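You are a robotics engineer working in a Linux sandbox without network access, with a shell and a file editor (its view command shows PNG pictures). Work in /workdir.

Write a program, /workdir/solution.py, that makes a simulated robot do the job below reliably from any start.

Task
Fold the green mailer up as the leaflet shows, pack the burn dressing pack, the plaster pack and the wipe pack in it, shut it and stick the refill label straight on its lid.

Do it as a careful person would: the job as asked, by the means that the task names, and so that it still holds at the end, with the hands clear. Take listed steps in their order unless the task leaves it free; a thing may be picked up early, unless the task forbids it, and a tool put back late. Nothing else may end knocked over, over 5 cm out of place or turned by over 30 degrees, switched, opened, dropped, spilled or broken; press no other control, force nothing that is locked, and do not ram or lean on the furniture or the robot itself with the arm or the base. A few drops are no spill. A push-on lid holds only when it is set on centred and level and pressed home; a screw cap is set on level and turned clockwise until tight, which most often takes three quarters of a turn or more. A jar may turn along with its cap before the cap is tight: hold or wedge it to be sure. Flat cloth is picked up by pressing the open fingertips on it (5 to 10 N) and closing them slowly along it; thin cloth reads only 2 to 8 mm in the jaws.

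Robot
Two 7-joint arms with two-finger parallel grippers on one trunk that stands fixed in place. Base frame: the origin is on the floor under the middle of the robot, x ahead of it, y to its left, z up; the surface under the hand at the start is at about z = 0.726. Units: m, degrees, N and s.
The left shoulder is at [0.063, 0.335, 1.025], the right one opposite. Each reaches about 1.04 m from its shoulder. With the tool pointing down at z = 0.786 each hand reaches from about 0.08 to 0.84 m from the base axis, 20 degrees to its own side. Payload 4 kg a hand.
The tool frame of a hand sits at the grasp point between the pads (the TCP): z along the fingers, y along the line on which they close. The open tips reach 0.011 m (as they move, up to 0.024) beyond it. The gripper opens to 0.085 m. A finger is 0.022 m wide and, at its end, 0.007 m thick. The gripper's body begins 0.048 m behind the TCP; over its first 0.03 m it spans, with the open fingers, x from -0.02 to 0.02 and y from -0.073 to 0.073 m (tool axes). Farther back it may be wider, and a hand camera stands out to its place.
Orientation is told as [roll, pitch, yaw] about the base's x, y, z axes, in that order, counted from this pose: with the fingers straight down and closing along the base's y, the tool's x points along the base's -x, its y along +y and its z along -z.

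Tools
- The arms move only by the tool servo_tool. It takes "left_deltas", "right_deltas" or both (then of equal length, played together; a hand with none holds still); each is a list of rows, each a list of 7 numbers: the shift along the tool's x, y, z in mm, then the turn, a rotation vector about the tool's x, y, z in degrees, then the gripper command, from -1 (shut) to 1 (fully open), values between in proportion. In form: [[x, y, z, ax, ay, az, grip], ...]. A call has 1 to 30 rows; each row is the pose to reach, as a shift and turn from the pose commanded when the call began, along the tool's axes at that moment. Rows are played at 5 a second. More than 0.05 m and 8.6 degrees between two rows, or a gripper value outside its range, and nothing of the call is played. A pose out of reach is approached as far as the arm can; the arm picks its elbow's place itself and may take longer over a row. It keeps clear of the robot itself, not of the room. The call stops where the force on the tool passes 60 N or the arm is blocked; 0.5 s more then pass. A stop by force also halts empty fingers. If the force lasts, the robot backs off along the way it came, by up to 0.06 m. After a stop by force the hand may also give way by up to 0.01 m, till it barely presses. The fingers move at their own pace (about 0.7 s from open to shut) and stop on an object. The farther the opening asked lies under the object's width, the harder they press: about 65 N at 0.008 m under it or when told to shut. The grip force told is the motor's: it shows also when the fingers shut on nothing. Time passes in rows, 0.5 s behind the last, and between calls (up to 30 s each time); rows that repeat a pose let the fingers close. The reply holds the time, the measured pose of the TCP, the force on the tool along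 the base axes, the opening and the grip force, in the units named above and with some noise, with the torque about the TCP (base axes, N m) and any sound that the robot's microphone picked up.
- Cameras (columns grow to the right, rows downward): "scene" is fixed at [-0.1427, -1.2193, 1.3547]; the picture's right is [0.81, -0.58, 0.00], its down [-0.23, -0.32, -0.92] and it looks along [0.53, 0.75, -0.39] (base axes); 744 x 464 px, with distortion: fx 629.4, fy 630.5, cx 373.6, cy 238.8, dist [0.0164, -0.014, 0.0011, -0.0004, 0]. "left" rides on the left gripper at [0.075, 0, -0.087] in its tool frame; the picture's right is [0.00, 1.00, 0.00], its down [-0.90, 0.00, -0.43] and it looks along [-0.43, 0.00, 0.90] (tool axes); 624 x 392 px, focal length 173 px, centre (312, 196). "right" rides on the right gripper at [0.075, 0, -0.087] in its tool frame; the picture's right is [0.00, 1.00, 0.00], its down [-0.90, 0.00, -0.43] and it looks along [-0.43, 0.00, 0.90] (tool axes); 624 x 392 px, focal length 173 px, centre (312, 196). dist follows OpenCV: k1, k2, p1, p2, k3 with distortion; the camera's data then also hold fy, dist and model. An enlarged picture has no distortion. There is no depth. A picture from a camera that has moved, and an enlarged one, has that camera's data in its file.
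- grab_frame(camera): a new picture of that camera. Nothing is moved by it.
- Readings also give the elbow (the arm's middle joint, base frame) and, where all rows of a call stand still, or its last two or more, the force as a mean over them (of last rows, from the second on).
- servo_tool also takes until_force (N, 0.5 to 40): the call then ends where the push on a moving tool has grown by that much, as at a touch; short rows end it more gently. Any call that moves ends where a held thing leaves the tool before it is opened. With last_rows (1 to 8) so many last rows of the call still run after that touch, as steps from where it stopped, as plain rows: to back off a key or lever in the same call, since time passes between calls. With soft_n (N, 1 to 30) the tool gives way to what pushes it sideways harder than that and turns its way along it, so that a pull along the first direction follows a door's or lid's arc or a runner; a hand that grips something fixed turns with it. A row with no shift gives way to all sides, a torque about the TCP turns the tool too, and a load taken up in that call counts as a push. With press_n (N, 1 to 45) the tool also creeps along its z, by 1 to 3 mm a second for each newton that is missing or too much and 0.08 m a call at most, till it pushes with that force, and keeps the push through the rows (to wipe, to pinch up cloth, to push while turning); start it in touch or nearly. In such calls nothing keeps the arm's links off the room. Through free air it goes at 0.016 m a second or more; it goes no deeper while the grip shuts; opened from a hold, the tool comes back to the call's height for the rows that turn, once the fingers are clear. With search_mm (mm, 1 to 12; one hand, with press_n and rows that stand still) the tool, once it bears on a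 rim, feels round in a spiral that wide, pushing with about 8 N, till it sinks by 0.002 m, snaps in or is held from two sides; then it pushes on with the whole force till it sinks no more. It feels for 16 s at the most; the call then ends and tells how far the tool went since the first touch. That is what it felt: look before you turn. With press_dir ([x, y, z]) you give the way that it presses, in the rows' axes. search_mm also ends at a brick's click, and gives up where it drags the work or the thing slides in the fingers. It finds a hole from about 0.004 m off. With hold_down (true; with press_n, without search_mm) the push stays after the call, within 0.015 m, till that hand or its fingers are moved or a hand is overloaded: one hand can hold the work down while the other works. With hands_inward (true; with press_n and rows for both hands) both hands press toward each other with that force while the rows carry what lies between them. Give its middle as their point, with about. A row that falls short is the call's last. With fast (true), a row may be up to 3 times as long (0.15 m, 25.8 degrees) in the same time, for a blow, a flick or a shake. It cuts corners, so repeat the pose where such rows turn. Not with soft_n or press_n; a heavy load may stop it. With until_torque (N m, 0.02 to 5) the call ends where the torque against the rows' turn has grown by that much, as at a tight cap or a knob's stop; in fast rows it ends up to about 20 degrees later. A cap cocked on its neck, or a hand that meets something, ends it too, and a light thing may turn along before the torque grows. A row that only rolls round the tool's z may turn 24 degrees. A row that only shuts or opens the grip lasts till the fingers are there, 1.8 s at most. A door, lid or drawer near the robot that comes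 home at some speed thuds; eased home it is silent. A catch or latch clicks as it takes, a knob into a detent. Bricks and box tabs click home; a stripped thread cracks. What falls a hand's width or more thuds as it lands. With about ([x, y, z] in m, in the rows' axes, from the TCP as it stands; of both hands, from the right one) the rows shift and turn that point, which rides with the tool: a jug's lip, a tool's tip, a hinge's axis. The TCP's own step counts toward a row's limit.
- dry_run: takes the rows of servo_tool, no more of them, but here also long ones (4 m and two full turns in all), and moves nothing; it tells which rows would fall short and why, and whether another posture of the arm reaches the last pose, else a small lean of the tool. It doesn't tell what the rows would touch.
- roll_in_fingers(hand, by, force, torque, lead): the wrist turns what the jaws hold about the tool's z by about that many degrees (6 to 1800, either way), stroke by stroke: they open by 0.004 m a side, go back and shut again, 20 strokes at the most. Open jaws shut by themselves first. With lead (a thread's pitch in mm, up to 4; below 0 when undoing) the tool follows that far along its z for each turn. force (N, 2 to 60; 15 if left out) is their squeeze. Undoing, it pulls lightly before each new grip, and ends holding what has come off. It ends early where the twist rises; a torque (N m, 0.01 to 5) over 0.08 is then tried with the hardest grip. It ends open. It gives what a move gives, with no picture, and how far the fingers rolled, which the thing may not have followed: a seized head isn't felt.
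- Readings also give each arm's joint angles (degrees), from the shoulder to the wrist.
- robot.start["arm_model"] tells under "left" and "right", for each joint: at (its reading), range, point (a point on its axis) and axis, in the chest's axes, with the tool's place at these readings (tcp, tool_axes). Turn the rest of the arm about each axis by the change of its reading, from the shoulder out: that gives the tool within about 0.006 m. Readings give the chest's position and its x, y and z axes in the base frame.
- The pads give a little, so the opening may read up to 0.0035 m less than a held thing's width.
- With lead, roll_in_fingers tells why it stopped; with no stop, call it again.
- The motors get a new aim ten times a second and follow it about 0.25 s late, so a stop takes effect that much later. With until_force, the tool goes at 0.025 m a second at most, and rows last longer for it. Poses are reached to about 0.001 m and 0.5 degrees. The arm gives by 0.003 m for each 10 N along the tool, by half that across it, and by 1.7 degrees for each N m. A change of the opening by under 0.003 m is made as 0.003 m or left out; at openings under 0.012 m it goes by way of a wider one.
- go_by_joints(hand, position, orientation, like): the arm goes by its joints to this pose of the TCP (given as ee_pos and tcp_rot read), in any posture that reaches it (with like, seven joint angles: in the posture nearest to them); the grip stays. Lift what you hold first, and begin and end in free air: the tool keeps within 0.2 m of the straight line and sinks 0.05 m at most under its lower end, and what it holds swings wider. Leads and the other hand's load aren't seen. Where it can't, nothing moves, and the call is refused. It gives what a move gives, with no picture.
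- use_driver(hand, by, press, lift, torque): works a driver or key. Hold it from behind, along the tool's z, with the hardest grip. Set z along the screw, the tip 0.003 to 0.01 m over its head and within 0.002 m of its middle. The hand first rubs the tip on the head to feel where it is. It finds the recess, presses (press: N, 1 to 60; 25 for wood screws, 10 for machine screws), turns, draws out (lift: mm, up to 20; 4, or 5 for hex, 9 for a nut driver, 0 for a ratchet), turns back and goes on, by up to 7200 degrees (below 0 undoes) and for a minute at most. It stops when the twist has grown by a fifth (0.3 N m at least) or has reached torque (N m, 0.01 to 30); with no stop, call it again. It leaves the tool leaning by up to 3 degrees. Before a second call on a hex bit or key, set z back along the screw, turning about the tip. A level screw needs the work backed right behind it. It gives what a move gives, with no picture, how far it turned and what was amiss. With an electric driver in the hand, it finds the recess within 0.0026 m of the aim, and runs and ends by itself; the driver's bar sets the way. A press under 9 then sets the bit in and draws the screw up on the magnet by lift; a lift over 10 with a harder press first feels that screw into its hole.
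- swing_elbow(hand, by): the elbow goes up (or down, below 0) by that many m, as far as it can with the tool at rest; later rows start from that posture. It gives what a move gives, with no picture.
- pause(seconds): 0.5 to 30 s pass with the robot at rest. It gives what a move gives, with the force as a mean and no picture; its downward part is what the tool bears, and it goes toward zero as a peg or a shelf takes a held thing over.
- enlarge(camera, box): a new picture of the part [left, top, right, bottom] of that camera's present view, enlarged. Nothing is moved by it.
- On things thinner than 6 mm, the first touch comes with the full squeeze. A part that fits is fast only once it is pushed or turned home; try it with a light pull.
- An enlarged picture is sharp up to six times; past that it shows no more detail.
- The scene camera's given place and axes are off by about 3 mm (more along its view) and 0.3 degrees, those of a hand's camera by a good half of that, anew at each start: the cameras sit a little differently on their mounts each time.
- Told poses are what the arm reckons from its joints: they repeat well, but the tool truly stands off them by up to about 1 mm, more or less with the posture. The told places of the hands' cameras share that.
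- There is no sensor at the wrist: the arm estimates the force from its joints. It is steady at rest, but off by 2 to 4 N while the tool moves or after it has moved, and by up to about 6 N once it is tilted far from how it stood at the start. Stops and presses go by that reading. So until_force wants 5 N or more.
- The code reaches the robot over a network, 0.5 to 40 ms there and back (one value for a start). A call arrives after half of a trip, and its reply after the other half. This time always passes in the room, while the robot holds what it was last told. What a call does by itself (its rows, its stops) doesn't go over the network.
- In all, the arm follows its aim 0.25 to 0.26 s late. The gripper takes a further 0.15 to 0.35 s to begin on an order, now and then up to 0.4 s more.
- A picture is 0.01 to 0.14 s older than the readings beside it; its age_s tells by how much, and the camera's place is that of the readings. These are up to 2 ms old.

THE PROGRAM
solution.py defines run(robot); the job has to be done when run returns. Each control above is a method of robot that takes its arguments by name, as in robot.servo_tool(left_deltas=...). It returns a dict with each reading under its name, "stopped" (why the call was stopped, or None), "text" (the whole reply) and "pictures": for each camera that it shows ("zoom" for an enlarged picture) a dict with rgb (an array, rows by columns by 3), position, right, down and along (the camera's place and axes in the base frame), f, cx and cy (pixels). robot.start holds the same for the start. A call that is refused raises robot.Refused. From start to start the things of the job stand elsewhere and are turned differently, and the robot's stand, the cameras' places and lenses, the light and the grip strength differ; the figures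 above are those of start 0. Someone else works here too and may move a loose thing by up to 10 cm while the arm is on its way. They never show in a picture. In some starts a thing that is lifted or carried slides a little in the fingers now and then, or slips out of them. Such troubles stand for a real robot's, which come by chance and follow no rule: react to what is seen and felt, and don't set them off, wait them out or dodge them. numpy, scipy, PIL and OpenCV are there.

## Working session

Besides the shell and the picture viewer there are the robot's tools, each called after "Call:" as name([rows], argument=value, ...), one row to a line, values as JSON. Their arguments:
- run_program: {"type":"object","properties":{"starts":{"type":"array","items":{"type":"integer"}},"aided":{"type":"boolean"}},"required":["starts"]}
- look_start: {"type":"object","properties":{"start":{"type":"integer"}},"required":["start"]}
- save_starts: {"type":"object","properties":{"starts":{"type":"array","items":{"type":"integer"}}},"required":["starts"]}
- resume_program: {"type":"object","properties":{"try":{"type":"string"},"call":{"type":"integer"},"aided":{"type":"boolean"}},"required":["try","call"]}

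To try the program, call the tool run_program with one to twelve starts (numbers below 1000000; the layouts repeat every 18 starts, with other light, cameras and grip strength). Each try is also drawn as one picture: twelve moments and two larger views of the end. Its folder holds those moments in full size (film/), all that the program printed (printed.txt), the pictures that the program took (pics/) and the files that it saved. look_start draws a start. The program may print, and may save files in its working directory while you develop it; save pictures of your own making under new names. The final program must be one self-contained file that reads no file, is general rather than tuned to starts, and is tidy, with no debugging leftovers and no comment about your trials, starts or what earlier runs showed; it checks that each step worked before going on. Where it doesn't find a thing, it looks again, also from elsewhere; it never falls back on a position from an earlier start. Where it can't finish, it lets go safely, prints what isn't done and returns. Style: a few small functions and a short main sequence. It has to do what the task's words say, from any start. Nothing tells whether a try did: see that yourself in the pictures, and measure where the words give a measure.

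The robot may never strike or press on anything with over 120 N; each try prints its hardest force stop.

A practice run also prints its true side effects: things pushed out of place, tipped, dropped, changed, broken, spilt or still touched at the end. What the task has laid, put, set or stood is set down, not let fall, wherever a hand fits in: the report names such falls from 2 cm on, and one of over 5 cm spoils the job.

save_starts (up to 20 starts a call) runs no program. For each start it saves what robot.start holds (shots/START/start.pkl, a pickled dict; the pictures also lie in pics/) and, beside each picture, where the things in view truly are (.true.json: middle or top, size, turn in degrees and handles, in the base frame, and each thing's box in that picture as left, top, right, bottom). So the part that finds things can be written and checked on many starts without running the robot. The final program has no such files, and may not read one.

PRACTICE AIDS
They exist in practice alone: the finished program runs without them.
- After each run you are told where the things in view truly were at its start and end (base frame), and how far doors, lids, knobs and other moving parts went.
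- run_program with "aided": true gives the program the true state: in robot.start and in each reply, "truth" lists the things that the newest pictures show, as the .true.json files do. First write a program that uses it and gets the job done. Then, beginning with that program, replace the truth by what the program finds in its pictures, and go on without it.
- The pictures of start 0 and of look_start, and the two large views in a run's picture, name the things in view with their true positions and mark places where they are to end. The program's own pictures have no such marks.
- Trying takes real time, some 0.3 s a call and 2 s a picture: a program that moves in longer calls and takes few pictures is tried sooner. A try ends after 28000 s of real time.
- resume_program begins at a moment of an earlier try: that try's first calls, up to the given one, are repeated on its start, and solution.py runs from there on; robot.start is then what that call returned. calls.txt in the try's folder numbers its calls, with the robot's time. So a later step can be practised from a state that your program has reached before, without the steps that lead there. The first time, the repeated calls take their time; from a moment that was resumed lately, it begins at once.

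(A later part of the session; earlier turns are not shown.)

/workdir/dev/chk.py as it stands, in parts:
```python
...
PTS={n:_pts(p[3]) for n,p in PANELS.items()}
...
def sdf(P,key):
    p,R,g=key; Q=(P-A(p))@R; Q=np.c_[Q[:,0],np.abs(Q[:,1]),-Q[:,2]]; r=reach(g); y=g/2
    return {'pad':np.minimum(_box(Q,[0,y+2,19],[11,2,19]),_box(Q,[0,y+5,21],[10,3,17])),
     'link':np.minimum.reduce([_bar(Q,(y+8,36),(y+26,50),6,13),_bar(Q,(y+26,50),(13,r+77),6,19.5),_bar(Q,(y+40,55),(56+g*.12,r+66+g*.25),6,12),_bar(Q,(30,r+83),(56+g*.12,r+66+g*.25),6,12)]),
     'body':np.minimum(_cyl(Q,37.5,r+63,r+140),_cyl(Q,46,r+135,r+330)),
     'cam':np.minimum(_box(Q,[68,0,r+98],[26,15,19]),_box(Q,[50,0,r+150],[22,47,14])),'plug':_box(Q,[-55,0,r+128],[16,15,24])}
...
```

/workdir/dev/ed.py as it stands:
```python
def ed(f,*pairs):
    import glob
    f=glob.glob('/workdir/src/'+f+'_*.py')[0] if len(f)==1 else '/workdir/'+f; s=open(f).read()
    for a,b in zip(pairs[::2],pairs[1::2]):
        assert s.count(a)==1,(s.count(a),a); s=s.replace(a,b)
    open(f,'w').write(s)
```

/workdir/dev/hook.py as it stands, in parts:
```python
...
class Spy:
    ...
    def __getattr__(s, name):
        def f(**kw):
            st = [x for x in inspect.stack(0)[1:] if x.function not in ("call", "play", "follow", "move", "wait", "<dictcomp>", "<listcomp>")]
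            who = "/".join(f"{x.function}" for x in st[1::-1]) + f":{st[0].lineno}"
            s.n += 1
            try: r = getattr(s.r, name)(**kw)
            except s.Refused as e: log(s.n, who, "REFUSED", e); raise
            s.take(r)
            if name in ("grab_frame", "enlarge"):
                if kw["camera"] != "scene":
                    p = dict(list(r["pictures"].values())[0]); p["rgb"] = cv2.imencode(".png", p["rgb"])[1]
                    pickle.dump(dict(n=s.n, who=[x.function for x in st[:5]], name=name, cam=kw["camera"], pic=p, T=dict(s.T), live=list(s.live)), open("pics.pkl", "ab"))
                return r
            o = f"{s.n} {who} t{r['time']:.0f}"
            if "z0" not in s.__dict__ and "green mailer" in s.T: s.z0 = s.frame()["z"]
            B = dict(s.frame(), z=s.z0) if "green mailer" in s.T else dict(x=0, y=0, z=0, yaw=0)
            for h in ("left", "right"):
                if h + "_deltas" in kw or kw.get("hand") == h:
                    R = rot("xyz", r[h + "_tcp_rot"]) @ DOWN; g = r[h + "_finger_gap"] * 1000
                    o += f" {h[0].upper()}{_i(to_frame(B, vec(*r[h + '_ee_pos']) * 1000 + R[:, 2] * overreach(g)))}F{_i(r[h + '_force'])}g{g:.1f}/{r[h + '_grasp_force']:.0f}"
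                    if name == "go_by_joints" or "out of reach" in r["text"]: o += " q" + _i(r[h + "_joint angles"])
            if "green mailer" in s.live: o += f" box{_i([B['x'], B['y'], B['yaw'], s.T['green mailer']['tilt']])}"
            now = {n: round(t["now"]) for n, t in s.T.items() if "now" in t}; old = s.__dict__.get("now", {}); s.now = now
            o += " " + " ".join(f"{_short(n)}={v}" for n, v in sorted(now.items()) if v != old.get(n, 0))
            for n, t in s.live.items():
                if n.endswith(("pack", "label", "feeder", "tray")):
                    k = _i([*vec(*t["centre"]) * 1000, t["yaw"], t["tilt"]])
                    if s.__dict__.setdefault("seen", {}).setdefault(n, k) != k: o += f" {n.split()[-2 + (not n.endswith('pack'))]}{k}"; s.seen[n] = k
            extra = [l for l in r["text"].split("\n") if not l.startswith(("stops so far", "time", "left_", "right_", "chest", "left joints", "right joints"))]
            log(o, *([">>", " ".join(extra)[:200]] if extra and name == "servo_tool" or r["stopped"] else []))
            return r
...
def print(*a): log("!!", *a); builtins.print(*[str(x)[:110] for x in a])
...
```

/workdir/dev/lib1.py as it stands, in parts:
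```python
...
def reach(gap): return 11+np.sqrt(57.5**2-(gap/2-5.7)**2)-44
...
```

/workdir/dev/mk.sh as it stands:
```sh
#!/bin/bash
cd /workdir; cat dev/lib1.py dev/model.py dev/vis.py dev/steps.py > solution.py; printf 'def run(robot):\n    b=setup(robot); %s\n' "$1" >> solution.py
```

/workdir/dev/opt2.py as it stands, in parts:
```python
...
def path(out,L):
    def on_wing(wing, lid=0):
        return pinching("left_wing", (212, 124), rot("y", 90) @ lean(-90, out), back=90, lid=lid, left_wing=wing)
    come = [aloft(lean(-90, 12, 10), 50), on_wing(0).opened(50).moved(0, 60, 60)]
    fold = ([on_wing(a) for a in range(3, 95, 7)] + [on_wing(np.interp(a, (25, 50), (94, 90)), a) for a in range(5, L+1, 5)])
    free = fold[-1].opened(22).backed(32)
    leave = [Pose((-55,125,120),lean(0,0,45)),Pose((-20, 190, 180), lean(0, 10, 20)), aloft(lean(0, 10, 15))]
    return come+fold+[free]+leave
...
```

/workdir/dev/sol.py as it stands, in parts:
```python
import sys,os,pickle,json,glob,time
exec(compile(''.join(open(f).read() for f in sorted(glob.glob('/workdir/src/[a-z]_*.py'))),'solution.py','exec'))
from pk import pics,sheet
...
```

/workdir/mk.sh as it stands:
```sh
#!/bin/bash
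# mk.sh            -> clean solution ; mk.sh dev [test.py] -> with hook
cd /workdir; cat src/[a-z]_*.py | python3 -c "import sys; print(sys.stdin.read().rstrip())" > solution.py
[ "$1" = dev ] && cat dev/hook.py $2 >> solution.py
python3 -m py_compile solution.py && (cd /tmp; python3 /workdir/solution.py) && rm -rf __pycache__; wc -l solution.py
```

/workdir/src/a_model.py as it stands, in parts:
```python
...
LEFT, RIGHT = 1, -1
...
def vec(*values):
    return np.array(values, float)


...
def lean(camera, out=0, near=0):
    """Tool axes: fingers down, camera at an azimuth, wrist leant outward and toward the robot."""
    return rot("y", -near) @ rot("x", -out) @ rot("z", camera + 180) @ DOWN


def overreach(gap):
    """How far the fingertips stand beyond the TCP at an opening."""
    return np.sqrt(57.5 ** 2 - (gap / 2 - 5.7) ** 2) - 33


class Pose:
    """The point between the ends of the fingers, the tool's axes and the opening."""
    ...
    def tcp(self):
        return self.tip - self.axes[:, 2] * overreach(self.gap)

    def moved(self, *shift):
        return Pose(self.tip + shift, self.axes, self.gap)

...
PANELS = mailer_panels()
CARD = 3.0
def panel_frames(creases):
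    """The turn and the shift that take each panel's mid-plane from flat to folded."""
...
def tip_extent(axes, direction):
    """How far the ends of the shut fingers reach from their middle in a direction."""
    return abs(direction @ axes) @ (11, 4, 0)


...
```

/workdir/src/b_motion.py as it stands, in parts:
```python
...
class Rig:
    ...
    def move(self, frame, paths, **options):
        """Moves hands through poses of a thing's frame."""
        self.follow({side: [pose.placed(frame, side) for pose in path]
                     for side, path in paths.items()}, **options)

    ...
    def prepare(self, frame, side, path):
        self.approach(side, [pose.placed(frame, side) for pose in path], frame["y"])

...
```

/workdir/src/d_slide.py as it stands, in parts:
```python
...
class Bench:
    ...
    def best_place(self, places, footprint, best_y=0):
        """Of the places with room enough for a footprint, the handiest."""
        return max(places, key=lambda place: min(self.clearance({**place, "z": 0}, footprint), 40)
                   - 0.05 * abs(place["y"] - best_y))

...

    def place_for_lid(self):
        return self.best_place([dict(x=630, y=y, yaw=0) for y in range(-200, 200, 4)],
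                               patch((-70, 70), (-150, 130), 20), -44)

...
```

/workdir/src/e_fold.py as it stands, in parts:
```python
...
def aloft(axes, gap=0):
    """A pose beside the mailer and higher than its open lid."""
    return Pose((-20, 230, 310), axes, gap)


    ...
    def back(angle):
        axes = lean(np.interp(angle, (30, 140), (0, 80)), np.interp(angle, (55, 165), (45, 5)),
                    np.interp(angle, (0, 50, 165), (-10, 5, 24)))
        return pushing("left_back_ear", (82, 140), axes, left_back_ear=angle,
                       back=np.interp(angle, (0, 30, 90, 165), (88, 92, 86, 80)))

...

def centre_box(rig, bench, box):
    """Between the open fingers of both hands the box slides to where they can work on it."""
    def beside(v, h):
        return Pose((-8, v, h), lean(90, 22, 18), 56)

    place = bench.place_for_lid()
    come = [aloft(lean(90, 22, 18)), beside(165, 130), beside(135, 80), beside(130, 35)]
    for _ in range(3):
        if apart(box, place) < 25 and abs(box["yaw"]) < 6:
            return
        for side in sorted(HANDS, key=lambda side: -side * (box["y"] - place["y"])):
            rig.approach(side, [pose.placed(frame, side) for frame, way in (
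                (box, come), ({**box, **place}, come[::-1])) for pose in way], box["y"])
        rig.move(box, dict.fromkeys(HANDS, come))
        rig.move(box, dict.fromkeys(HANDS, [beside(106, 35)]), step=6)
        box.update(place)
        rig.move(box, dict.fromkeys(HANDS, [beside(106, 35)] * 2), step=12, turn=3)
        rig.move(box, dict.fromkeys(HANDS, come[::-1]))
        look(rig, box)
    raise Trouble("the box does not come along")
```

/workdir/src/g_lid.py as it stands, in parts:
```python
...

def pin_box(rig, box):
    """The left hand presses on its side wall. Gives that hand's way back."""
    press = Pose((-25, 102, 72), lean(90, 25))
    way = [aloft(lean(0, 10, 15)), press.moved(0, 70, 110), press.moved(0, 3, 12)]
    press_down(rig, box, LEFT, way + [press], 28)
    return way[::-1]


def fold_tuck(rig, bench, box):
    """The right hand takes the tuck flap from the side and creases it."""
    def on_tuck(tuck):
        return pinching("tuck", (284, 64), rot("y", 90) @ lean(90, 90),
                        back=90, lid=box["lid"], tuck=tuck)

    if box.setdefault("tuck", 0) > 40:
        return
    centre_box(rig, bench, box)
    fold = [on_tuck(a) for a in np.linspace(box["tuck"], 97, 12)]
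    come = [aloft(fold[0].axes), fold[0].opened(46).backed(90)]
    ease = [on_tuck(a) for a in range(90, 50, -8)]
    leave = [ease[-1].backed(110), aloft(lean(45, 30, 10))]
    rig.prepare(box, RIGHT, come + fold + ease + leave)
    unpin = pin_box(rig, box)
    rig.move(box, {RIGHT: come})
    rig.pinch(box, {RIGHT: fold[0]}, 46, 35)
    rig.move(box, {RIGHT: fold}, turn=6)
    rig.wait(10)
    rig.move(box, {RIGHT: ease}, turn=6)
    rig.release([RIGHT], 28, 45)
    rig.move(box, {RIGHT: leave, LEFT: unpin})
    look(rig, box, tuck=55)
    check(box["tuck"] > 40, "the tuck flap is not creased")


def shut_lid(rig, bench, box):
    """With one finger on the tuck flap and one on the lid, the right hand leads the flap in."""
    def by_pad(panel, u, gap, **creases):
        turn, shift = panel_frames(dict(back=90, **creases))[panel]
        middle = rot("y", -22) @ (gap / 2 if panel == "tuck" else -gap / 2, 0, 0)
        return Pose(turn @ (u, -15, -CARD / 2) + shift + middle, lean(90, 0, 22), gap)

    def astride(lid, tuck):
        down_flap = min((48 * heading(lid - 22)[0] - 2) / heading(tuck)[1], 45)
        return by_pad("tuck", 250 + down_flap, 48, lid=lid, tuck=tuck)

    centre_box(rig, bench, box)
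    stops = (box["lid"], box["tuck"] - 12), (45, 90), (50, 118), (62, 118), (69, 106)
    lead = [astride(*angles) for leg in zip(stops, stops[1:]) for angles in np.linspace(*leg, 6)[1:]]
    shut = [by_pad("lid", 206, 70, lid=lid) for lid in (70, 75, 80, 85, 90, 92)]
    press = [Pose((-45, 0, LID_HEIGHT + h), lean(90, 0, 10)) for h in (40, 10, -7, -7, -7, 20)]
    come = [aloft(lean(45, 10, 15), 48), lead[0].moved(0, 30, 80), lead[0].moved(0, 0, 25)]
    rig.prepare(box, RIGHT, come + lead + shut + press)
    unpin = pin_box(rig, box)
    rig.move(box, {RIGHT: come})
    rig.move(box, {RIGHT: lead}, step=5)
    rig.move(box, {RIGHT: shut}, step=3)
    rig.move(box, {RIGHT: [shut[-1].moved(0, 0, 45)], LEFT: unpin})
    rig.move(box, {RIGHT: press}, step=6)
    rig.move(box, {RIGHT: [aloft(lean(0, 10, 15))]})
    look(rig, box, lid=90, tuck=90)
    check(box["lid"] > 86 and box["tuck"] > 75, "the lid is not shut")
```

```bash
cd /workdir
cat dev/marg.py; sed -n 1,40p dev/chk.py | cut -c1-220; cat dev/ed.py
```

```text
"""best rehearsal margins of one step over box places: marg.py step arg x,y,yaw ..."""
import sys; sys.argv_=sys.argv; sys.path.insert(0,'/workdir/dev')
import fake as F
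from fake import np,itertools,vec,wrap
REC=[]; TK=55*("shut_lid" in sys.argv)
_re=F.Arm.rehearse
def rehearse(self,path,now,room):
    out=_re(self,path,now,room); q=out[0][None]; worst=(99,); rows=F.fill_in({0:[path[0],*path]},20,6)[0]
    for i,row in enumerate(rows):
        q,el,miss=self.follow(q,row); sp=np.minimum(q-self.limits[:,0],self.limits[:,1]-q)[0]
        c={f'q{k+1}':sp[k] for k in range(7)}; c.update(sing=abs(q[0,5]),elbow=room(el)[0]/4,str=q[0,3]-12,miss=99 if miss[0]<30 else -99)
        k=min(c,key=c.get); worst=min(worst,(round(c[k]),k,i))
    REC.append(f"{'LR'[self.side<0]}{worst[0]}:{worst[1]}@{worst[2]}/{len(rows)}"); return out
F.Arm.rehearse=rehearse
class B:
    def __init__(s,box): s.box=box
    def place_for_side(s,side): return {k:s.box[k] for k in('x','y','yaw')}
    place_for_lid=lambda s:s.place_for_side(0)
def trial(step,args,x,y,yaw,width=600,**cr):
    r=F.Fake(12); rig=F.Rig(r); rig.width[1]=width; box=dict(x=x,y=y,z=726,yaw=yaw,front=78,back=85,lid=28,tuck=TK,right_outer=48,left_outer=48,fixed=set()); REC.clear()
    for s in (1,-1): rig.approach(s,[F.Pose((520,220*s,1076),F.lean(0,0,15))])
    REC.clear(); getattr(F,step)(rig,B(box),box,*args); return ' '.join(REC)
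if __name__=='__main__':
    step=sys.argv[1]; args=[int(a) for a in sys.argv[2:] if ',' not in a]
    for p in sys.argv[2:]:
        if ',' in p: print(p,trial(step,args,*map(float,p.split(','))),flush=True)
exec(open('/workdir/dev/lib1.py').read().replace("_log=open('log.txt','w')","").replace("def print(","def _p(")); exec(open('/workdir/dev/model.py').read())
import cv2
def _pts(poly):
    P=A(poly,float); out=[]
    for a,b in zip(P,np.roll(P,-1,0)): out+=list(np.linspace(a,b,int(np.linalg.norm(b-a)/2)+2))
    for u in np.arange(P[:,0].min(),P[:,0].max(),3):
        for v in np.arange(P[:,1].min(),P[:,1].max(),3):
            if cv2.pointPolygonTest(P.astype('f4'),(u,v),False)>0: out.append((u,v))
    return np.c_[A(out),np.zeros(len(out))]
PTS={n:_pts(p[3]) for n,p in PANELS.items()}
def _box(Q,c,h):
    d=np.abs(Q-c)-h; return np.linalg.norm(np.maximum(d,0),axis=1)+np.minimum(d.max(1),0)
def _bar(Q,a,b,r,hx):
    a,b=A(a,float),A(b,float); q=Q[:,1:]; t=np.clip((q-a)@(b-a)/((b-a)@(b-a)),0,1); d=np.c_[np.linalg.norm(q-a-t[:,None]*(b-a),axis=1)-r,np.abs(Q[:,0])-hx]
    return np.linalg.norm(np.maximum(d,0),axis=1)+np.minimum(d.max(1),0)
def _cyl(Q,r,s0,s1):
    d=np.c_[np.hypot(Q[:,0],Q[:,1])-r,np.abs(Q[:,2]-(s0+s1)/2)-(s1-s0)/2]; return np.linalg.norm(np.maximum(d,0),axis=1)+np.minimum(d.max(1),0)
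def sdf(P,key):
    p,R,g=key; Q=(P-A(p))@R; Q=np.c_[Q[:,0],np.abs(Q[:,1]),-Q[:,2]]; r=reach(g); y=g/2
    return {'pad':np.minimum(_box(Q,[0,y+2,19],[11,2,19]),_box(Q,[0,y+5,21],[10,3,17])),
     'link':np.minimum.reduce([_bar(Q,(y+8,36),(y+26,50),6,13),_bar(Q,(y+26,50),(13,r+77),6,19.5),_bar(Q,(y+40,55),(56+g*.12,r+66+g*.25),6,12),_bar(Q,(30,r+83),(56+g*.12,r+66+g*.25),6,12)]),
     'body':np.minimum(_cyl(Q,37.5,r+63,r+140),_cyl(Q,46,r+135,r+330)),
     'cam':np.minimum(_box(Q,[68,0,r+98],[26,15,19]),_box(Q,[50,0,r+150],[22,47,14])),'plug':_box(Q,[-55,0,r+128],[16,15,24])}
def clear(key,ang,lim=8):
    F=frames(ang); out=[]
    for n,P in list(PTS.items())+[('table',None)]:
        W=P@F[n][0].T+F[n][1] if P is not None else np.c_[np.mgrid[-90:330:6,-480:480:6].reshape(2,-1).T,np.zeros(70*160)]
        for k,d in sdf(W,key).items():
            if d.min()-1.5<lim: out.append(f'{k}-{n}:{d.min()-1.5*(P is not None):.0f}')
    return ' '.join(out)
def arm(key,x0,y0,yaw=0,sw=0):
    "left-hand key; y0, yaw counted toward the hand's side -> shoulder-wrist distance, joint 6, joint 7"
    p,R,g=key; B=rot('z',yaw); R=B@R; W=B@A(p,float)+[x0,y0,728]-R[:,2]*(285+reach(g)); S=A([63,335,1025.]); d=np.linalg.norm(W-S); e=(W-S)/d
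    a=(420.8**2-314.3**2+d*d)/2/d; h=np.sqrt(max(420.8**2-a*a,0)); up=A([0,0,1.])-e*e[2]; up/=np.linalg.norm(up)
    E=S+a*e+h*(up*cd(sw)+np.cross(up,e)*sd(sw)); f=(W-E)/np.linalg.norm(W-E); k=f@R
    return round(d),round(np.degrees(np.arccos(k[2]))),round(np.degrees(np.arctan2(k[1],k[0])))
def arms(key,xs=(480,545),ys=(-110,110)):
    v=A([arm(key,x,y,w) for x in xs for y in (ys[0],np.mean(ys),ys[1]) for w in (-7,7)]); return f'd{v[:,0].min()}-{v[:,0].max()} q6<{v[:,1].max()} q7 {v[:,2].min()}..{v[:,2].max()}'
def arms(key,xs=(480,545),ys=(-110,110),sws=(0,30,60)):
    o=''
def ed(f,*pairs):
    import glob
    f=glob.glob('/workdir/src/'+f+'_*.py')[0] if len(f)==1 else '/workdir/'+f; s=open(f).read()
    for a,b in zip(pairs[::2],pairs[1::2]):
        assert s.count(a)==1,(s.count(a),a); s=s.replace(a,b)
    open(f,'w').write(s)
```

```bash
cd /workdir && cat src/f_packs.py src/h_label.py
```

```text
# ---------------------------------------------------------------- packing

PACKS = (("warm", 96, 52), ("warm", 88, 50), ("blue", 82, 54))
PACK_HEIGHT, TRAY_FLOOR = 16, 4


def see_pack(rig, box, number, allowed):
    """A pack's frame, with u along it, so that the wrist leans neither outward nor to the box, or None."""
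    colour, length, width = PACKS[number]
    band = find_printed(rig, RIGHT, colour, length, width / 2, box["z"] + TRAY_FLOOR + PACK_HEIGHT,
                        allowed & ~near(box, 75, 110))
    if band:
        x, y, _ = to_world(band, (-width / 4, 0, 0))
        outward = azimuth((x - 63, y + 335)) + 25 * (box["y"] - y < 300)
        return {**band, "x": x, "y": y, "z": box["z"] + TRAY_FLOOR,
                "yaw": outward + wrap(band["yaw"] + 90 - outward, 180)}


def find_pack(rig, bench, box, number):
    """Of two packs in warm colours, the redder is the burn dressing."""
    alike = sum(other[0] == PACKS[number][0] for other in PACKS[number:])
    for y, x in ((-400, 520), (-280, 600), (-520, 480), (-150, 450)):
        overview(rig, RIGHT, y, x)
        allowed, found = (abs(bench.depth(GRID) - 240) < 240) & (GRID[..., 1] < box["y"] + 100), []
        while len(found) < alike and (pack := see_pack(rig, box, number, allowed)):
            found.append(pack)
            allowed &= ~near(pack, 60, 36)
        if len(found) == alike:
            return max(found, key=lambda pack: pack["hue"])
    return None


def grip_lightly(rig, side, width):
    """Shuts the jaws a little farther each time, till they just hold a light carton."""
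    for gap in np.arange(width - 0.2, width - 4, -0.4):
        rig.jaws(side, gap + 7)
        rig.jaws(side, gap)
        if rig.reading(side, "grasp_force") > 2.2:
            rig.holding[side] = gap - 5
            return gap
    raise Trouble("the jaws missed the pack")


def stack(rig, box, pack, number):
    """The right hand takes a pack and stacks it in the middle of the box."""
    def at(u, v, h, gap=74):
        return Pose((u, v, h + 11 + abs(stretch) / 3), lean(0, stretch, 22), gap)

    floor, aside = CARD + PACK_HEIGHT * number, to_frame(pack, vec(63, -335, 0))[1]
    stretch = np.interp(aside, (-730, -680, 680, 730), (6, 0, 0, -6))
    bring = [(-45, 190, 84), (-45, 0, 84), (1, 0, 80)]
    for _ in range(3):
        path = ([at(0, 0, h).placed(pack, RIGHT) for h in (130, 0, 84)]
                + [at(*spot).placed(box, RIGHT) for spot in (*bring, (1, 0, floor))])
        rig.approach(RIGHT, path)
        rig.move(pack, {RIGHT: [at(-20, 0, 80)]})
        before, pack = pack, see_pack(rig, box, number, near(pack, 70, 45))
        check(pack, "the pack is no longer there")
        if apart(pack, before) < 12:
            break
    rig.move(pack, {RIGHT: [at(0, 0, 25)]})
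    rig.move(pack, {RIGHT: [at(0, 0, 0)]}, until_force=8)
    gap = grip_lightly(rig, RIGHT, PACKS[number][2])
    rig.move(pack, {RIGHT: [at(0, 0, 84, gap)]}, step=15)
    rig.move(box, {RIGHT: [at(*bring[0], gap)]}, step=25)
    look(rig, box)
    rig.move(box, {RIGHT: [at(*spot, gap) for spot in bring]}, step=25)
    rig.move(box, {RIGHT: [at(1, 0, floor + 6, gap)]}, until_force=8)
    rig.move(box, {RIGHT: [at(1, 0, floor - 2, gap)]}, step=4)
    rig.holding.clear()
    rig.jaws(RIGHT, gap + 14)
    rig.move(box, {RIGHT: [at(1, 0, 90, gap + 14)]}, step=20)


def put_in(rig, bench, box, number):
    """Packs a pack that lies outside the box, and looks whether it is inside."""
    colour, length, width = PACKS[number]
    above, beside = (Pose(tip, lean(0, 0, 22), 66) for tip in ((-30, 0, 140), (-45, 230, 210)))
    centre_box(rig, bench, box)
    if pack := find_pack(rig, bench, box, number):
        stack(rig, box, pack, number)
    rig.move(box, {RIGHT: [above]})
    inside = find_printed(rig, RIGHT, colour, length, width / 2,
                          box["z"] + CARD + PACK_HEIGHT * (number + 1), near(box, 65, 95))
    rig.move(box, {RIGHT: [beside]})
    check(inside, "the pack is not in the box")



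# ---------------------------------------------------------------- the label

FEEDER_HEIGHT, LID_HEIGHT = 75.5, 70.5
BEND = vec(-15, 0, 0)
WATCH = Pose((-15, -15, 140), lean(0, 12, 12))


def see_label(rig, z, allowed):
    """The label's frame, with u toward its green heading, or None."""
    band = find_printed(rig, LEFT, "green", 102, 24, z, allowed)
    return band and shifted(band, -34, 0, 0)


def find_label(rig, bench, box):
    z = box["z"] + FEEDER_HEIGHT
    allowed = (GRID[..., 1] > box["y"] + 130) & (abs(bench.depth(GRID) - 200) < 220)
    for y, x in ((330, 520), (250, 600), (420, 480)):
        overview(rig, LEFT, y, x)
        if label := see_label(rig, z, allowed):
            return label
    raise Trouble("the label is not to be seen")


def measure_label(rig, side, expected, tilt=0, droop=0):
    """The frame of the label, from its white part as it shows against the lid."""
    def white(frame):
        return [to_world(frame, BEND + rectangle(us, (-51, 51)) @ rot("y", angle).T)
                for us, angle in (((-31, 0), tilt), ((0, 37), tilt + droop))]

    view = snapshot(rig, side, to_world(expected, patch((-80, 80), (-90, 90))))
    label = fit([view], "pale", white, expected)
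    spots = to_world(label, patch((-40, 10), (-45, 45)))
    check(view.sample(view.scores["pale"], spots).mean() > 0.3, "the label is not over the lid")
    return label


def label_spot(box):
    return shifted(box, 0, -20, LID_HEIGHT)


def dab(u, v, axes):
    return [Pose((u, v, h), axes) for h in (8, -6, -6, -6, 8)]


def lay_label(rig, bench, box):
    """The right hand peels the label off by a corner and lays it on the lid; the left pins it."""
    def by_corner(tilt, u=0, h=0, peel=0, gap=0):
        axes = rot("z", -slant) @ lean(-90, 0, 90)
        pose = Pose((-26 - 11 * heading(slant)[1], 32, 0), axes, gap).turned(rot("y", tilt), BEND)
        return pose.turned(rot("x", peel), (0, 32, 0)).moved(u, 0, h)

    def peels_off():
        rig.move(label, {RIGHT: tug})
        return rig.aim[RIGHT].tip[2] - rig.measured(RIGHT, 0).tip[2] < 2.8

    if box.get("labelled"):
        return
    centre_box(rig, bench, box)
    label = find_label(rig, bench, box)
    slant = np.clip(58 - label["yaw"], 35, 75)
    come = [by_corner(4, -50, 200).backed(60), by_corner(4, -40, 40, gap=22)]
    tug = [by_corner(0, 0, -1)] * 2 + [by_corner(0, 0, 0, 5)] * 4 + [by_corner(0, 0, 9, 5)] * 2
    lift = [by_corner(0, 0, 20, 5), by_corner(15, -10, 70)]
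    lay = [by_corner(*row) for row in ((15, 15, 70), (15, 15, 45), (22, 8, 30), (30, 3, 20),
                                       (37, 1, 10), (42, 0, 2))]
    free = lay[-1].opened(12).moved(*(rot("y", 42) @ (0, 0, 6)))
    leave = [free.backed(60).moved(0, 0, 60), free.backed(60).moved(30, 0, 180)]
    rig.approach(RIGHT, [pose.placed(label, RIGHT) for pose in come + [by_corner(4)] + lift]
                 + [pose.placed(label_spot(box), RIGHT) for pose in lay + leave])
    for _ in range(3):
        rig.follow({RIGHT: [come[1].placed(label, RIGHT)], LEFT: [WATCH.moved(*origin(label))]})
        before, label = label, see_label(rig, label["z"], near(label, 160, 160) & ~near(box, 90, 130))
        check(label, "the label is no longer there")
        if apart(label, before) < 12:
            break
    rig.move(label, {RIGHT: [by_corner(4, -30, gap=22)]})
    rig.move(label, {RIGHT: [by_corner(2, gap=22)]}, until_force=7)
    rig.move(label, {RIGHT: [by_corner(2)] * 5})
    check(rig.gap(RIGHT) > 0.25, "the jaws missed the label")
    rig.holding[RIGHT] = 0.25
    check(any(peels_off() for _ in range(8)), "the label does not peel off")
    rig.move(label, {RIGHT: lift[:1]}, until_force=8)
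    rig.move(label, {RIGHT: lift[1:]}, step=10)
    rig.move(label_spot(box), {RIGHT: lay[:1], LEFT: [WATCH]}, step=25)
    look(rig, box)
    spot = label_spot(box)
    rig.move(spot, {RIGHT: lay[:2], LEFT: [WATCH]}, step=10)
    hover = shifted(spot, 15, 0, 45)
    held = measure_label(rig, LEFT, hover, 15, 24)
    aim = {**shifted(hover, *to_frame(held, origin(spot))), "yaw": 2 * spot["yaw"] - held["yaw"]}
    rig.move(aim, {RIGHT: lay[1:]}, step=4, turn=3)
    over, pin, *_ = dab(36, 0, WATCH.axes)
    rig.move(spot, {LEFT: [over.moved(0, 0, 90), over]})
    rig.move(spot, {LEFT: [pin]}, step=3)
    rig.holding.clear()
    box["labelled"] = True
    rig.move(aim, {RIGHT: [free] * 4 + [free.backed(45)]}, step=3)
    rig.move(spot, {RIGHT: leave, LEFT: [WATCH, WATCH.moved(0, 250, 100)]})


def press_label(rig, bench, box):
    """The right hand presses the label on all over, then looks whether it sits straight."""
    spot, come = label_spot(box), [WATCH.moved(0, 150, 100), WATCH]
    dabs = [pose for v in (0, 34, -34) for u in (0, 30, -30) for pose in dab(u, v, lean(0))]
    rig.prepare(spot, RIGHT, come + dabs)
    rig.move(spot, {RIGHT: come + dabs[:1]})
    rig.move(spot, {RIGHT: dabs}, step=7)
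    rig.move(spot, {RIGHT: [WATCH]})
    look(rig, box, lid=90)
    check(box["lid"] > 86, "the lid has come open")
    label = measure_label(rig, RIGHT, label_spot(box))
    check(abs(label["yaw"] - box["yaw"]) < 5 and apart(label, label_spot(box)) < 14,
          "the label sits askew")
```

```bash
cd /workdir/dev && cat sol.py | head -20 && cat > clr.py <<'E'
"""clearance of a left-hand Pose to the mailer's panels: clear(pose, creases)"""
import sys; sys.path.insert(0,'/workdir/dev')
import glob
exec(''.join(open(f).read() for f in sorted(glob.glob('/workdir/src/[a-z]_*.py'))))
A=np.array
src=open('/workdir/dev/chk.py').read(); exec(src[src.index('def _pts'):src.index('def clear')].replace('reach(g)','overreach(g)'))
SQ={k:90 for k in PANELS if k not in('lid','tuck')}
def clear(pose,lim=8,**cr):
    Fr=panel_frames({**SQ,**cr}); out={}
    for n,P in PTS.items():
        for k,d in sdf(P@Fr[n][0].T+Fr[n][1],(pose.tip,pose.axes,pose.gap)).items():
            if d.min()-1.5<lim: out[f'{k}-{n}']=round(d.min()-1.5)
    return out
def span(pose,x,y):
    return round(np.linalg.norm(pose.tcp()-285*pose.axes[:,2]+(x,y,726)-(63,335,1025)))
E
python3 - <<'E'
exec(open('/workdir/dev/clr.py').read())
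for cam,out,near,v in [(0,35,-10,0),(-15,35,-10,0),(-25,35,-10,0),(-15,45,-5,0),(-15,45,-10,0),(-15,55,-5,0),(-15,55,0,20),(-15,55,-8,20),(-15,45,-8,20),(0,55,-8,20),(0,60,-5,20),(-10,60,0,20)]:
    ax=lean(cam,out,near); p=Pose((63+tip_extent(ax,vec(1,0,0)),v,52),ax)
    print(cam,out,near,v,span(p,630,-44),span(p,630,-100),clear(p,12,lid=22,tuck=0))
E
cd /workdir; ./mk.sh; cd dev; for s in fold_wings fold_tuck shut_lid; do echo $s; python3 marg.py $s 570,-44,0 600,-44,0 630,-44,0 600,40,0; done
```

```text
import sys,os,pickle,json,glob,time
exec(compile(''.join(open(f).read() for f in sorted(glob.glob('/workdir/src/[a-z]_*.py'))),'solution.py','exec'))
from pk import pics,sheet
class Replay:
    def __init__(s,d,n=0,z=726): s.P={p['n']:p for p in pics('/workdir/runs/'+d)}; s.n=n; s.table_z=z
    def call(s,name,**k):
        p=s.P[s.n]; s.n+=1; assert p['name']==name; s.T=p['T']; return dict(pictures=dict.fromkeys(('zoom','left','right'),p['pic']))
def states(d):
    f=open('/workdir/runs/'+d+'/state.pkl','rb'); out=[]
    try:
        while 1: out.append(pickle.load(f))
    except EOFError: return out
def truth(i):
    T={}
    for f in glob.glob(f'/workdir/shots/{i}/pics/*.true.json'):
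        for t in json.load(open(f))['things']: T[t['name']]=t
    return T
def draw(pic,outlines,col=(255,0,0),im=None):
    v=View(pic,0,vec(0,0,0)); im=np.ascontiguousarray(pic['rgb']).copy() if im is None else im
    for o in outlines: cv2.polylines(im,[v.project(o).round().astype('i4')],True,col,1)
0 35 -10 0 714 732 {'pad-back': 0, 'link-back': 2, 'pad-lid': 3, 'link-lid': -2, 'body-lid': 8, 'plug-lid': -3, 'plug-tuck': 7, 'link-left_wing': 8, 'plug-left_wing': -3}
-15 35 -10 0 714 732 {'pad-back': 0, 'link-back': 3, 'pad-lid': 3, 'link-lid': 3, 'body-lid': 8, 'plug-lid': -3, 'plug-tuck': 6, 'plug-left_wing': -3}
-25 35 -10 0 715 732 {'pad-back': 0, 'link-back': 6, 'pad-lid': 2, 'link-lid': 3, 'body-lid': 8, 'plug-lid': -3, 'plug-left_wing': -2}
-15 45 -5 0 680 696 {'pad-back': 0, 'link-back': 0, 'pad-lid': 1, 'link-lid': -1, 'body-lid': -3, 'plug-lid': 1, 'body-left_wing': 2, 'plug-left_wing': 1}
-15 45 -10 0 699 714 {'pad-back': 0, 'link-back': 1, 'pad-lid': 3, 'link-lid': 1, 'body-lid': 2, 'plug-lid': 3, 'body-left_wing': 6, 'plug-left_wing': 3}
-15 55 -5 0 673 685 {'pad-back': 0, 'link-back': -1, 'body-back': 3, 'pad-lid': 1, 'link-lid': -1, 'body-lid': -8, 'body-left_back_ear': 6, 'body-left_outer': 6, 'link-left_top': 11, 'body-left_top': 5, 'link-left_inner': 11, 'body-left_inner': 5, 'link-left_wing': 4, 'body-left_wing': -8}
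-15 55 0 20 654 665 {'pad-back': 0, 'link-back': -3, 'pad-lid': 0, 'link-lid': -4, 'body-lid': -5, 'link-left_back_ear': 0, 'link-left_outer': -1, 'body-left_outer': 11, 'link-left_top': 3, 'body-left_top': 11, 'link-left_inner': 3, 'link-left_wing': -2, 'body-left_wing': -5}
-15 55 -8 20 678 689 {'pad-back': 0, 'link-back': -1, 'pad-lid': 2, 'link-lid': 0, 'body-lid': -1, 'link-left_back_ear': 2, 'link-left_outer': 2, 'link-left_top': 5, 'link-left_inner': 5, 'link-left_wing': 1, 'body-left_wing': 0}
-15 45 -8 20 687 701 {'pad-back': 0, 'link-back': 0, 'pad-lid': 2, 'link-lid': 0, 'body-lid': 0, 'link-left_back_ear': 9, 'link-left_outer': 11, 'link-left_top': 9, 'link-left_inner': 9, 'link-left_wing': 4, 'body-left_wing': 0}
0 55 -8 20 678 689 {'pad-back': 0, 'link-back': -7, 'pad-lid': 3, 'link-lid': -6, 'body-lid': -1, 'link-left_back_ear': -1, 'link-left_outer': -1, 'link-left_top': -1, 'link-left_inner': -1, 'link-left_wing': -5, 'body-left_wing': 0}
0 60 -5 20 668 677 {'pad-back': 0, 'link-back': -7, 'pad-lid': 2, 'link-lid': -5, 'body-lid': -1, 'link-left_back_ear': -3, 'link-left_outer': -3, 'body-left_outer': 9, 'link-left_top': -2, 'body-left_top': 9, 'link-left_inner': -2, 'link-left_wing': -3, 'body-left_wing': 0}
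-10 60 0 20 655 665 {'pad-back': 0, 'link-back': -5, 'body-back': 12, 'pad-lid': 0, 'link-lid': -3, 'body-lid': -3, 'link-left_back_ear': -4, 'link-left_outer': -4, 'body-left_outer': 9, 'link-left_top': 0, 'body-left_top': 9, 'link-left_inner': 0, 'link-left_wing': 0, 'body-left_wing': -3}
1320 solution.py
fold_wings
570,-44,0 L17:q7@48/65 R4:q4@48/65
600,-44,0 L20:q4@48/65 R8:q4@48/65
630,-44,0 L22:q7@48/65 R12:q4@48/65
600,40,0 L8:q4@48/65 R20:q4@48/65
fold_tuck
570,-44,0 R21:q6@0/63 L40:sing@24/25
600,-44,0 R21:q6@0/63 L45:sing@24/25
630,-44,0 R21:q6@0/63 L49:q6@8/25
600,40,0 R31:elbow@50/63 L47:elbow@0/25
shut_lid
570,-44,0 R33:elbow@0/53 L40:sing@24/25
600,-44,0 R35:elbow@0/53 L45:sing@24/25
630,-44,0 R24:elbow@41/53 L49:q6@8/25
600,40,0 R38:q6@0/53 L47:elbow@0/25
```

```bash
cd /workdir/dev && python3 - <<'E'
exec(open('/workdir/dev/clr.py').read())
for cam,out,near,v in [(-15,35,-15,0),(-15,35,-20,0),(-15,40,-18,0),(-15,45,-18,0),(0,40,-18,0),(-10,40,-16,0)]:
    ax=lean(cam,out,near); p=Pose((63+tip_extent(ax,vec(1,0,0)),v,55),ax)
    print(cam,out,near,v,round(p.tip[0],1),span(p,560,-44),span(p.moved(15,0,10),570,-100),clear(p,14,lid=22,tuck=0))
E
cat t5.py; grep -h "== fold the tuck" -A1 ../runs/0{69,70}*/log.txt | grep -o 'box\[[^]]*\]' | tr '\n' ' '; sed -n '/^def look/,/^def find_printed/p' ../src/c_vision.py; sed -n '/^def overview/,/^def [a-r]/p' ../src/c_vision.py | head -30
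```

```text
-15 35 -15 0 74.1 668 710 {'pad-back': 0, 'link-back': 6, 'pad-lid': 3, 'link-lid': 6, 'plug-lid': 7, 'plug-left_wing': 7}
-15 35 -20 0 73.8 688 729 {'pad-back': 0, 'link-back': 8, 'pad-lid': 4, 'link-lid': 8}
-15 40 -18 0 73.9 669 710 {'pad-back': 0, 'link-back': 4, 'pad-lid': 3, 'link-lid': 4, 'plug-lid': 9, 'plug-left_wing': 9}
-15 45 -18 0 73.9 659 698 {'pad-back': 0, 'link-back': 2, 'pad-lid': 3, 'link-lid': 2, 'body-lid': 10, 'plug-lid': 8, 'body-left_wing': 13, 'plug-left_wing': 8}
0 40 -18 0 74.3 669 710 {'pad-back': 0, 'link-back': 3, 'pad-lid': 4, 'link-lid': 0, 'plug-lid': 9, 'link-left_back_ear': 13, 'link-left_outer': 13, 'link-left_top': 13, 'link-left_inner': 13, 'link-left_wing': 8, 'plug-left_wing': 9}
-10 40 -16 0 73.8 661 702 {'pad-back': 0, 'link-back': 2, 'pad-lid': 3, 'link-lid': 2, 'body-lid': 12, 'plug-lid': 6, 'link-left_wing': 14, 'plug-left_wing': 6}
import sys; sys.path.insert(0,'/workdir/dev')
import fake as F
from fake import *
_a=F.Rig.approach
def ap(s,side,path,y=0):
    now=s.reading(side,'joint angles'); q,m=s.rehearse(side,path,y)
    if r.step==sys.argv[1] and side==RIGHT and len(path)>1: print('  ',q.round().astype(int),round(m),end='')
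    _a(s,side,path,y)
F.Rig.approach=ap
for i in map(int,sys.argv[2:]):
    r=Fake(i); F.T=truth(i); rig=Rig(r); bench,box=survey(rig); F.box=box; box.update(bench.place_for_lid(),lid=28,tuck=55); print('\n',i,end='')
    if sys.argv[1]=='lay_label': print([round(v) for v in F.find_label(0,0,box).values()],end='')
    for name,step,*a in STEPS[8:]:
        r.step=step.__name__
        if r.step==sys.argv[1]: step(rig,bench,box,*a); print(r.worst[(r.step,'r')],end=''); r.worst.clear()
box[625,-43,-1,0] box[627,-52,0,0] box[628,-61,0,0] box[630,-71,1,0] box[634,-53,0,0] box[611,-44,0,0] box[630,-43,1,0] box[627,-48,1,0] box[627,-49,1,0] box[629,-45,1,0] box[629,1,-1,0] box[628,-43,0,0] box[630,-45,1,0] box[629,-44,0,0] def look(rig, box, **creases):
    """Measures the mailer's place and its loose creases, given the angles that they should have."""
    def cover(frame):
        return sum(view.cover("green", mailer_outlines(frame)) for view in views)

    def matches(guess):
        match = functools.partial(fit, views, "green", mailer_outlines)
        around = [{**guess, **shifted(guess, *spot), "yaw": guess["yaw"] + turn}
                  for turn in (-25, 0, 25) for spot in patch((-105, 105), (-105, 105), 7).reshape(-1, 3)]
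        for rough in match(max(around, key=cover), 30), match(guess, 30, x=0, y=0, yaw=0, **loose):
            yield match(rough, **loose)

    unchanged = {crease: box.get(crease, 0) for crease in creases}
    box.update(creases)
    loose = {crease: 20 for crease in PANELS if crease in box and crease not in box["fixed"]}
    for _ in range(4):
        guesses = {**box, **creases}, {**box, **unchanged}
        outlines = [outline for guess in guesses for outline in mailer_outlines(guess)]
        views = [snapshot(rig, side, np.vstack(outlines)) for side in HANDS]
        hoped, other = (max(matches(guess), key=cover) for guess in guesses)
        box.update(other if cover(other) > 1.02 * cover(hoped) else hoped)
        if apart(box, guesses[0]) < 20:
            return
    raise Trouble("the mailer is not to be seen")


def find_printed(rig, side, colour, length, width, z, allowed):
def overview(rig, side, y, x=520):
    """Takes a hand high over the table, with its camera looking down."""
    rig.approach(side, [Pose((x, y, rig.table_z + 350), lean(0, 0, 15))])
    rig.jaws(side, 0)


def stand_back(rig, y, x=520):
    for side in sorted(HANDS, key=lambda side: side * (rig.aim[side].tip[1] - y)):
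        overview(rig, side, y + 220 * side, x)


def mailer_outlines(box):grep: ../runs/069*/log.txt: No such file or directory
```

```bash
cd /workdir && python3 - <<'E'
import sys; sys.path.insert(0,'dev')
from ed import ed
s=open('src/g_lid.py').read()
a=s.index('def pin_box'); b=s.index('def fold_tuck')
s=s[:a]+'''def brace_box(rig, box):
    """The left hand stands behind the back wall, so that the box stays. Gives its way back."""
    stop = Pose((71, 0, 55), lean(-15, 38, -19))
    way = [aloft(lean(0, 10, 15)), stop.moved(30, 170, 150), stop.moved(15, 20, 15), stop.moved(12, 0, 0)]
    rig.prepare(box, LEFT, way + [stop])
    rig.move(box, {LEFT: way})
    rig.move(box, {LEFT: [stop]}, step=4)
    return way[::-1]


'''+s[b:]
open('src/g_lid.py','w').write(s)
ed('g','''    if box.setdefault("tuck", 0) > 40:
        return
    centre_box(rig, bench, box)''','''    if box.setdefault("tuck", 0) > 40:
        return
    centre_box(rig, bench, box, 555)''',
'''    rig.prepare(box, RIGHT, come + fold + ease + leave)
    unpin = pin_box(rig, box)''','''    rig.prepare(box, RIGHT, come + fold + ease + leave)
    way_back = brace_box(rig, box)''',
'{RIGHT: leave, LEFT: unpin}','{RIGHT: leave, LEFT: way_back}',
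'(u, -15, -CARD / 2)','(u, 0, -CARD / 2)',
'''    centre_box(rig, bench, box)
    stops = (box["lid"], box["tuck"] - 12), (45, 90), (50, 118), (62, 118), (69, 106)
    lead = [astride(*angles) for leg in zip(stops, stops[1:]) for angles in np.linspace(*leg, 6)[1:]]''',
'''    centre_box(rig, bench, box, 555)
    catch = Pose((-6, 0, 152), lean(90, 0, 12), 80)
    stops = (45, 90), (50, 122), (62, 122), (69, 108)
    lead = [astride(*angles) for leg in zip(stops, stops[1:]) for angles in np.linspace(*leg, 6)]''',
'''    come = [aloft(lean(45, 10, 15), 48), lead[0].moved(0, 30, 80), lead[0].moved(0, 0, 25)]
    rig.prepare(box, RIGHT, come + lead + shut + press)
    unpin = pin_box(rig, box)
    rig.move(box, {RIGHT: come})
    rig.move(box, {RIGHT: lead}, step=5)''','''    come = [aloft(lean(45, 10, 15), 48), catch.moved(-20, 30, 130), catch.moved(-10, 0, 55)]
    rig.prepare(box, RIGHT, come + [catch] + lead + shut + press)
    way_back = brace_box(rig, box)
    rig.move(box, {RIGHT: come})
    rig.move(box, {RIGHT: [catch]}, step=5)
    rig.move(box, {RIGHT: lead[:1]}, step=5)
    rig.move(box, {RIGHT: lead[:6]}, step=5)
    rig.move(box, {RIGHT: lead[6:12]}, step=5)
    rig.move(box, {RIGHT: lead[12:]}, step=5)''',
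'LEFT: unpin})\n    rig.move(box, {RIGHT: press}','LEFT: way_back})\n    rig.move(box, {RIGHT: press}')
ed('e','def centre_box(rig, bench, box):','def centre_box(rig, bench, box, x=630):','bench.place_for_lid()','bench.place_for_box(x)')
ed('d','''    def place_for_lid(self):
        return self.best_place([dict(x=630, y=y''','''    def place_for_box(self, x):
        return self.best_place([dict(x=x, y=y''')
E
sed -i 's/place_for_lid=lambda s:/place_for_box=lambda s,x:/' dev/marg.py; sed -i 's/place_for_lid()/place_for_box(630)/' dev/t5.py dev/fake.py
./mk.sh; cd dev; for s in fold_tuck shut_lid; do echo $s; python3 marg.py $s 555,-44,0 575,-100,0 555,50,0; done; cd ..; ls -d runs/070*; python3 dev/res.py 70 'tuck' 4 && ./mk.sh dev dev/x1.py
```

```text
1327 solution.py
fold_tuck
555,-44,0 R21:elbow@50/63 L23:q6@9/24
575,-100,0 R14:q6@0/63 L11:str@9/24
555,50,0 R31:elbow@50/63 L15:q6@9/24
shut_lid
555,-44,0 R31:elbow@0/55 L23:q6@9/24
575,-100,0 R32:elbow@0/55 L11:str@9/24
555,50,0 R31:q6@11/55 L15:q6@9/24
runs/070_start18
runs/070_start24
runs/070_start26
runs/070_start27
runs/070_start28
runs/070_start29
runs/070_start31
runs/070_start33
runs/070_start34
runs/070_start35
070_start28 fold the tuck flap call 325
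1416 solution.py
```

Call:
resume_program(try="070_start28", call=325, aided=true)

```text
start 28: the program ran to its end; ended at 1104 s after 201 calls; force stops 5, the hardest at 65 N; side effects: none; picture: runs/071_start28/film.png
truly, at the start (base frame, m): green mailer middle [0.582, -0.061, 0.723], turned -82.0 degrees; burn dressing pack middle [0.589, -0.516, 0.734], turned 109.0 degrees; green mailer inside top [0.586, -0.06, 0.725], turned -82.0 degrees; plaster pack middle [0.668, -0.489, 0.734], turned 107.0 degrees; wipe pack middle [0.509, -0.543, 0.734], turned 111.0 degrees; refill label middle [0.614, 0.28, 0.797], turned -115.0 degrees; refill tray middle [0.589, -0.516, 0.729], turned 109.0 degrees; green mailer left outer wall middle [0.563, 0.071, 0.723], turned to 0.0 degrees (shut 90.0, open 0.0); green mailer right inner wall middle [0.612, -0.267, 0.723], turned to 0.0 degrees (shut 90.0, open 0.0); green mailer left front ear middle [0.471, 0.047, 0.723], turned to -0.0 degrees (shut 90.0, open 0.0); green mailer left wall top middle [0.557, 0.108, 0.723], turned to 0.0 degrees (shut 90.0, open 0.0); green mailer front wall middle [0.487, -0.075, 0.723], turned to 0.0 degrees (shut 90.0, open 0.0); green mailer left inner wall middle [0.552, 0.145, 0.723], turned to 0.0 degrees (shut 90.0, open 0.0); green mailer left back ear middle [0.658, 0.074, 0.723], turned to 0.0 degrees (shut 90.0, open 0.0); green mailer back wall middle [0.677, -0.047, 0.723], turned to -0.0 degrees (shut 90.0, open 0.0); green mailer right wall top middle [0.607, -0.23, 0.723], turned to 0.0 degrees (shut 90.0, open 0.0)
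truly, at the end (base frame, m): green mailer middle [0.513, -0.038, 0.723], turned -90.0 degrees; burn dressing pack middle [0.521, -0.041, 0.733], turned 180.0 degrees; green mailer inside top [0.517, -0.038, 0.725], turned -90.0 degrees; plaster pack middle [0.522, -0.04, 0.749], turned 180.0 degrees; wipe pack middle [0.521, -0.041, 0.765], turned 180.0 degrees; refill label middle [0.614, 0.28, 0.797], turned -115.0 degrees; green mailer tuck flap middle [0.495, -0.038, 0.909], turned to 54.0 degrees (shut 90.0, open 0.0); green mailer lid middle [0.549, -0.039, 0.847], turned to 22.8 degrees (shut 90.0, open 0.0); green mailer left lid wing middle [0.534, 0.068, 0.841], turned to 41.1 degrees (shut 90.0, open 0.0); green mailer right lid wing middle [0.533, -0.145, 0.841], turned to 41.7 degrees (shut 90.0, open 0.0); green mailer left wall top middle [0.513, 0.057, 0.792], turned to 94.9 degrees (shut 90.0, open 0.0); green mailer right wall top middle [0.512, -0.134, 0.792], turned to 95.0 degrees (shut 90.0, open 0.0); green mailer front wall middle [0.451, -0.038, 0.758], turned to 90.1 degrees (shut 90.0, open 0.0); green mailer back wall middle [0.574, -0.039, 0.758], turned to 90.8 degrees (shut 90.0, open 0.0); green mailer left inner wall middle [0.513, 0.053, 0.758], turned to 85.4 degrees (shut 90.0, open 0.0); green mailer right inner wall middle [0.512, -0.13, 0.758], turned to 84.4 degrees (shut 90.0, open 0.0)
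truly, parts that move: green mailer left outer wall turns from 90 (shut) to 0 (open) degrees: 0 at the start, 0 to 90.4 on the way, 89.6 at the end; green mailer right inner wall turns from 90 (shut) to 0 (open) degrees: 0 at the start, 0 to 99.1 on the way, 84.4 at the end; green mailer left front ear turns from 90 (shut) to 0 (open) degrees: -0 at the start, -3.2 to 172 on the way, 90 at the end; green mailer left wall top turns from 90 (shut) to 0 (open) degrees: 0 at the start, 0 to 99.3 on the way, 94.9 at the end; green mailer front wall turns from 90 (shut) to 0 (open) degrees: 0 at the start, 0 to 136.1 on the way, 90.1 at the end; green mailer left inner wall turns from 90 (shut) to 0 (open) degrees: 0 at the start, -0.2 to 110.1 on the way, 85.4 at the end; green mailer left back ear turns from 90 (shut) to 0 (open) degrees: 0 at the start, -8.4 to 123.6 on the way, 89.6 at the end; green mailer back wall turns from 90 (shut) to 0 (open) degrees: -0 at the start, -0.5 to 146.3 on the way, 90.8 at the end
Trying to shut the lid: a move stopped: stopped in row 12 (right hand): the force on the tool passed its limit
Trying to shut the lid: a move stopped: stopped in row 10 (right hand): the force on the tool passed its limit
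Trying to shut the lid: a move stopped: stopped in row 11 (right hand): the force on the tool passed its limit
Trying to shut the lid: a move stopped: stopped in row 9 (right hand): the force on the tool passed its limit 
Trying to shut the lid: a move stopped: stopped in row 10 (right hand): the force on the tool passed its limit
Stopped, as a step keeps failing. Not done: shut the lid, lay the label on the lid, press the label on
```

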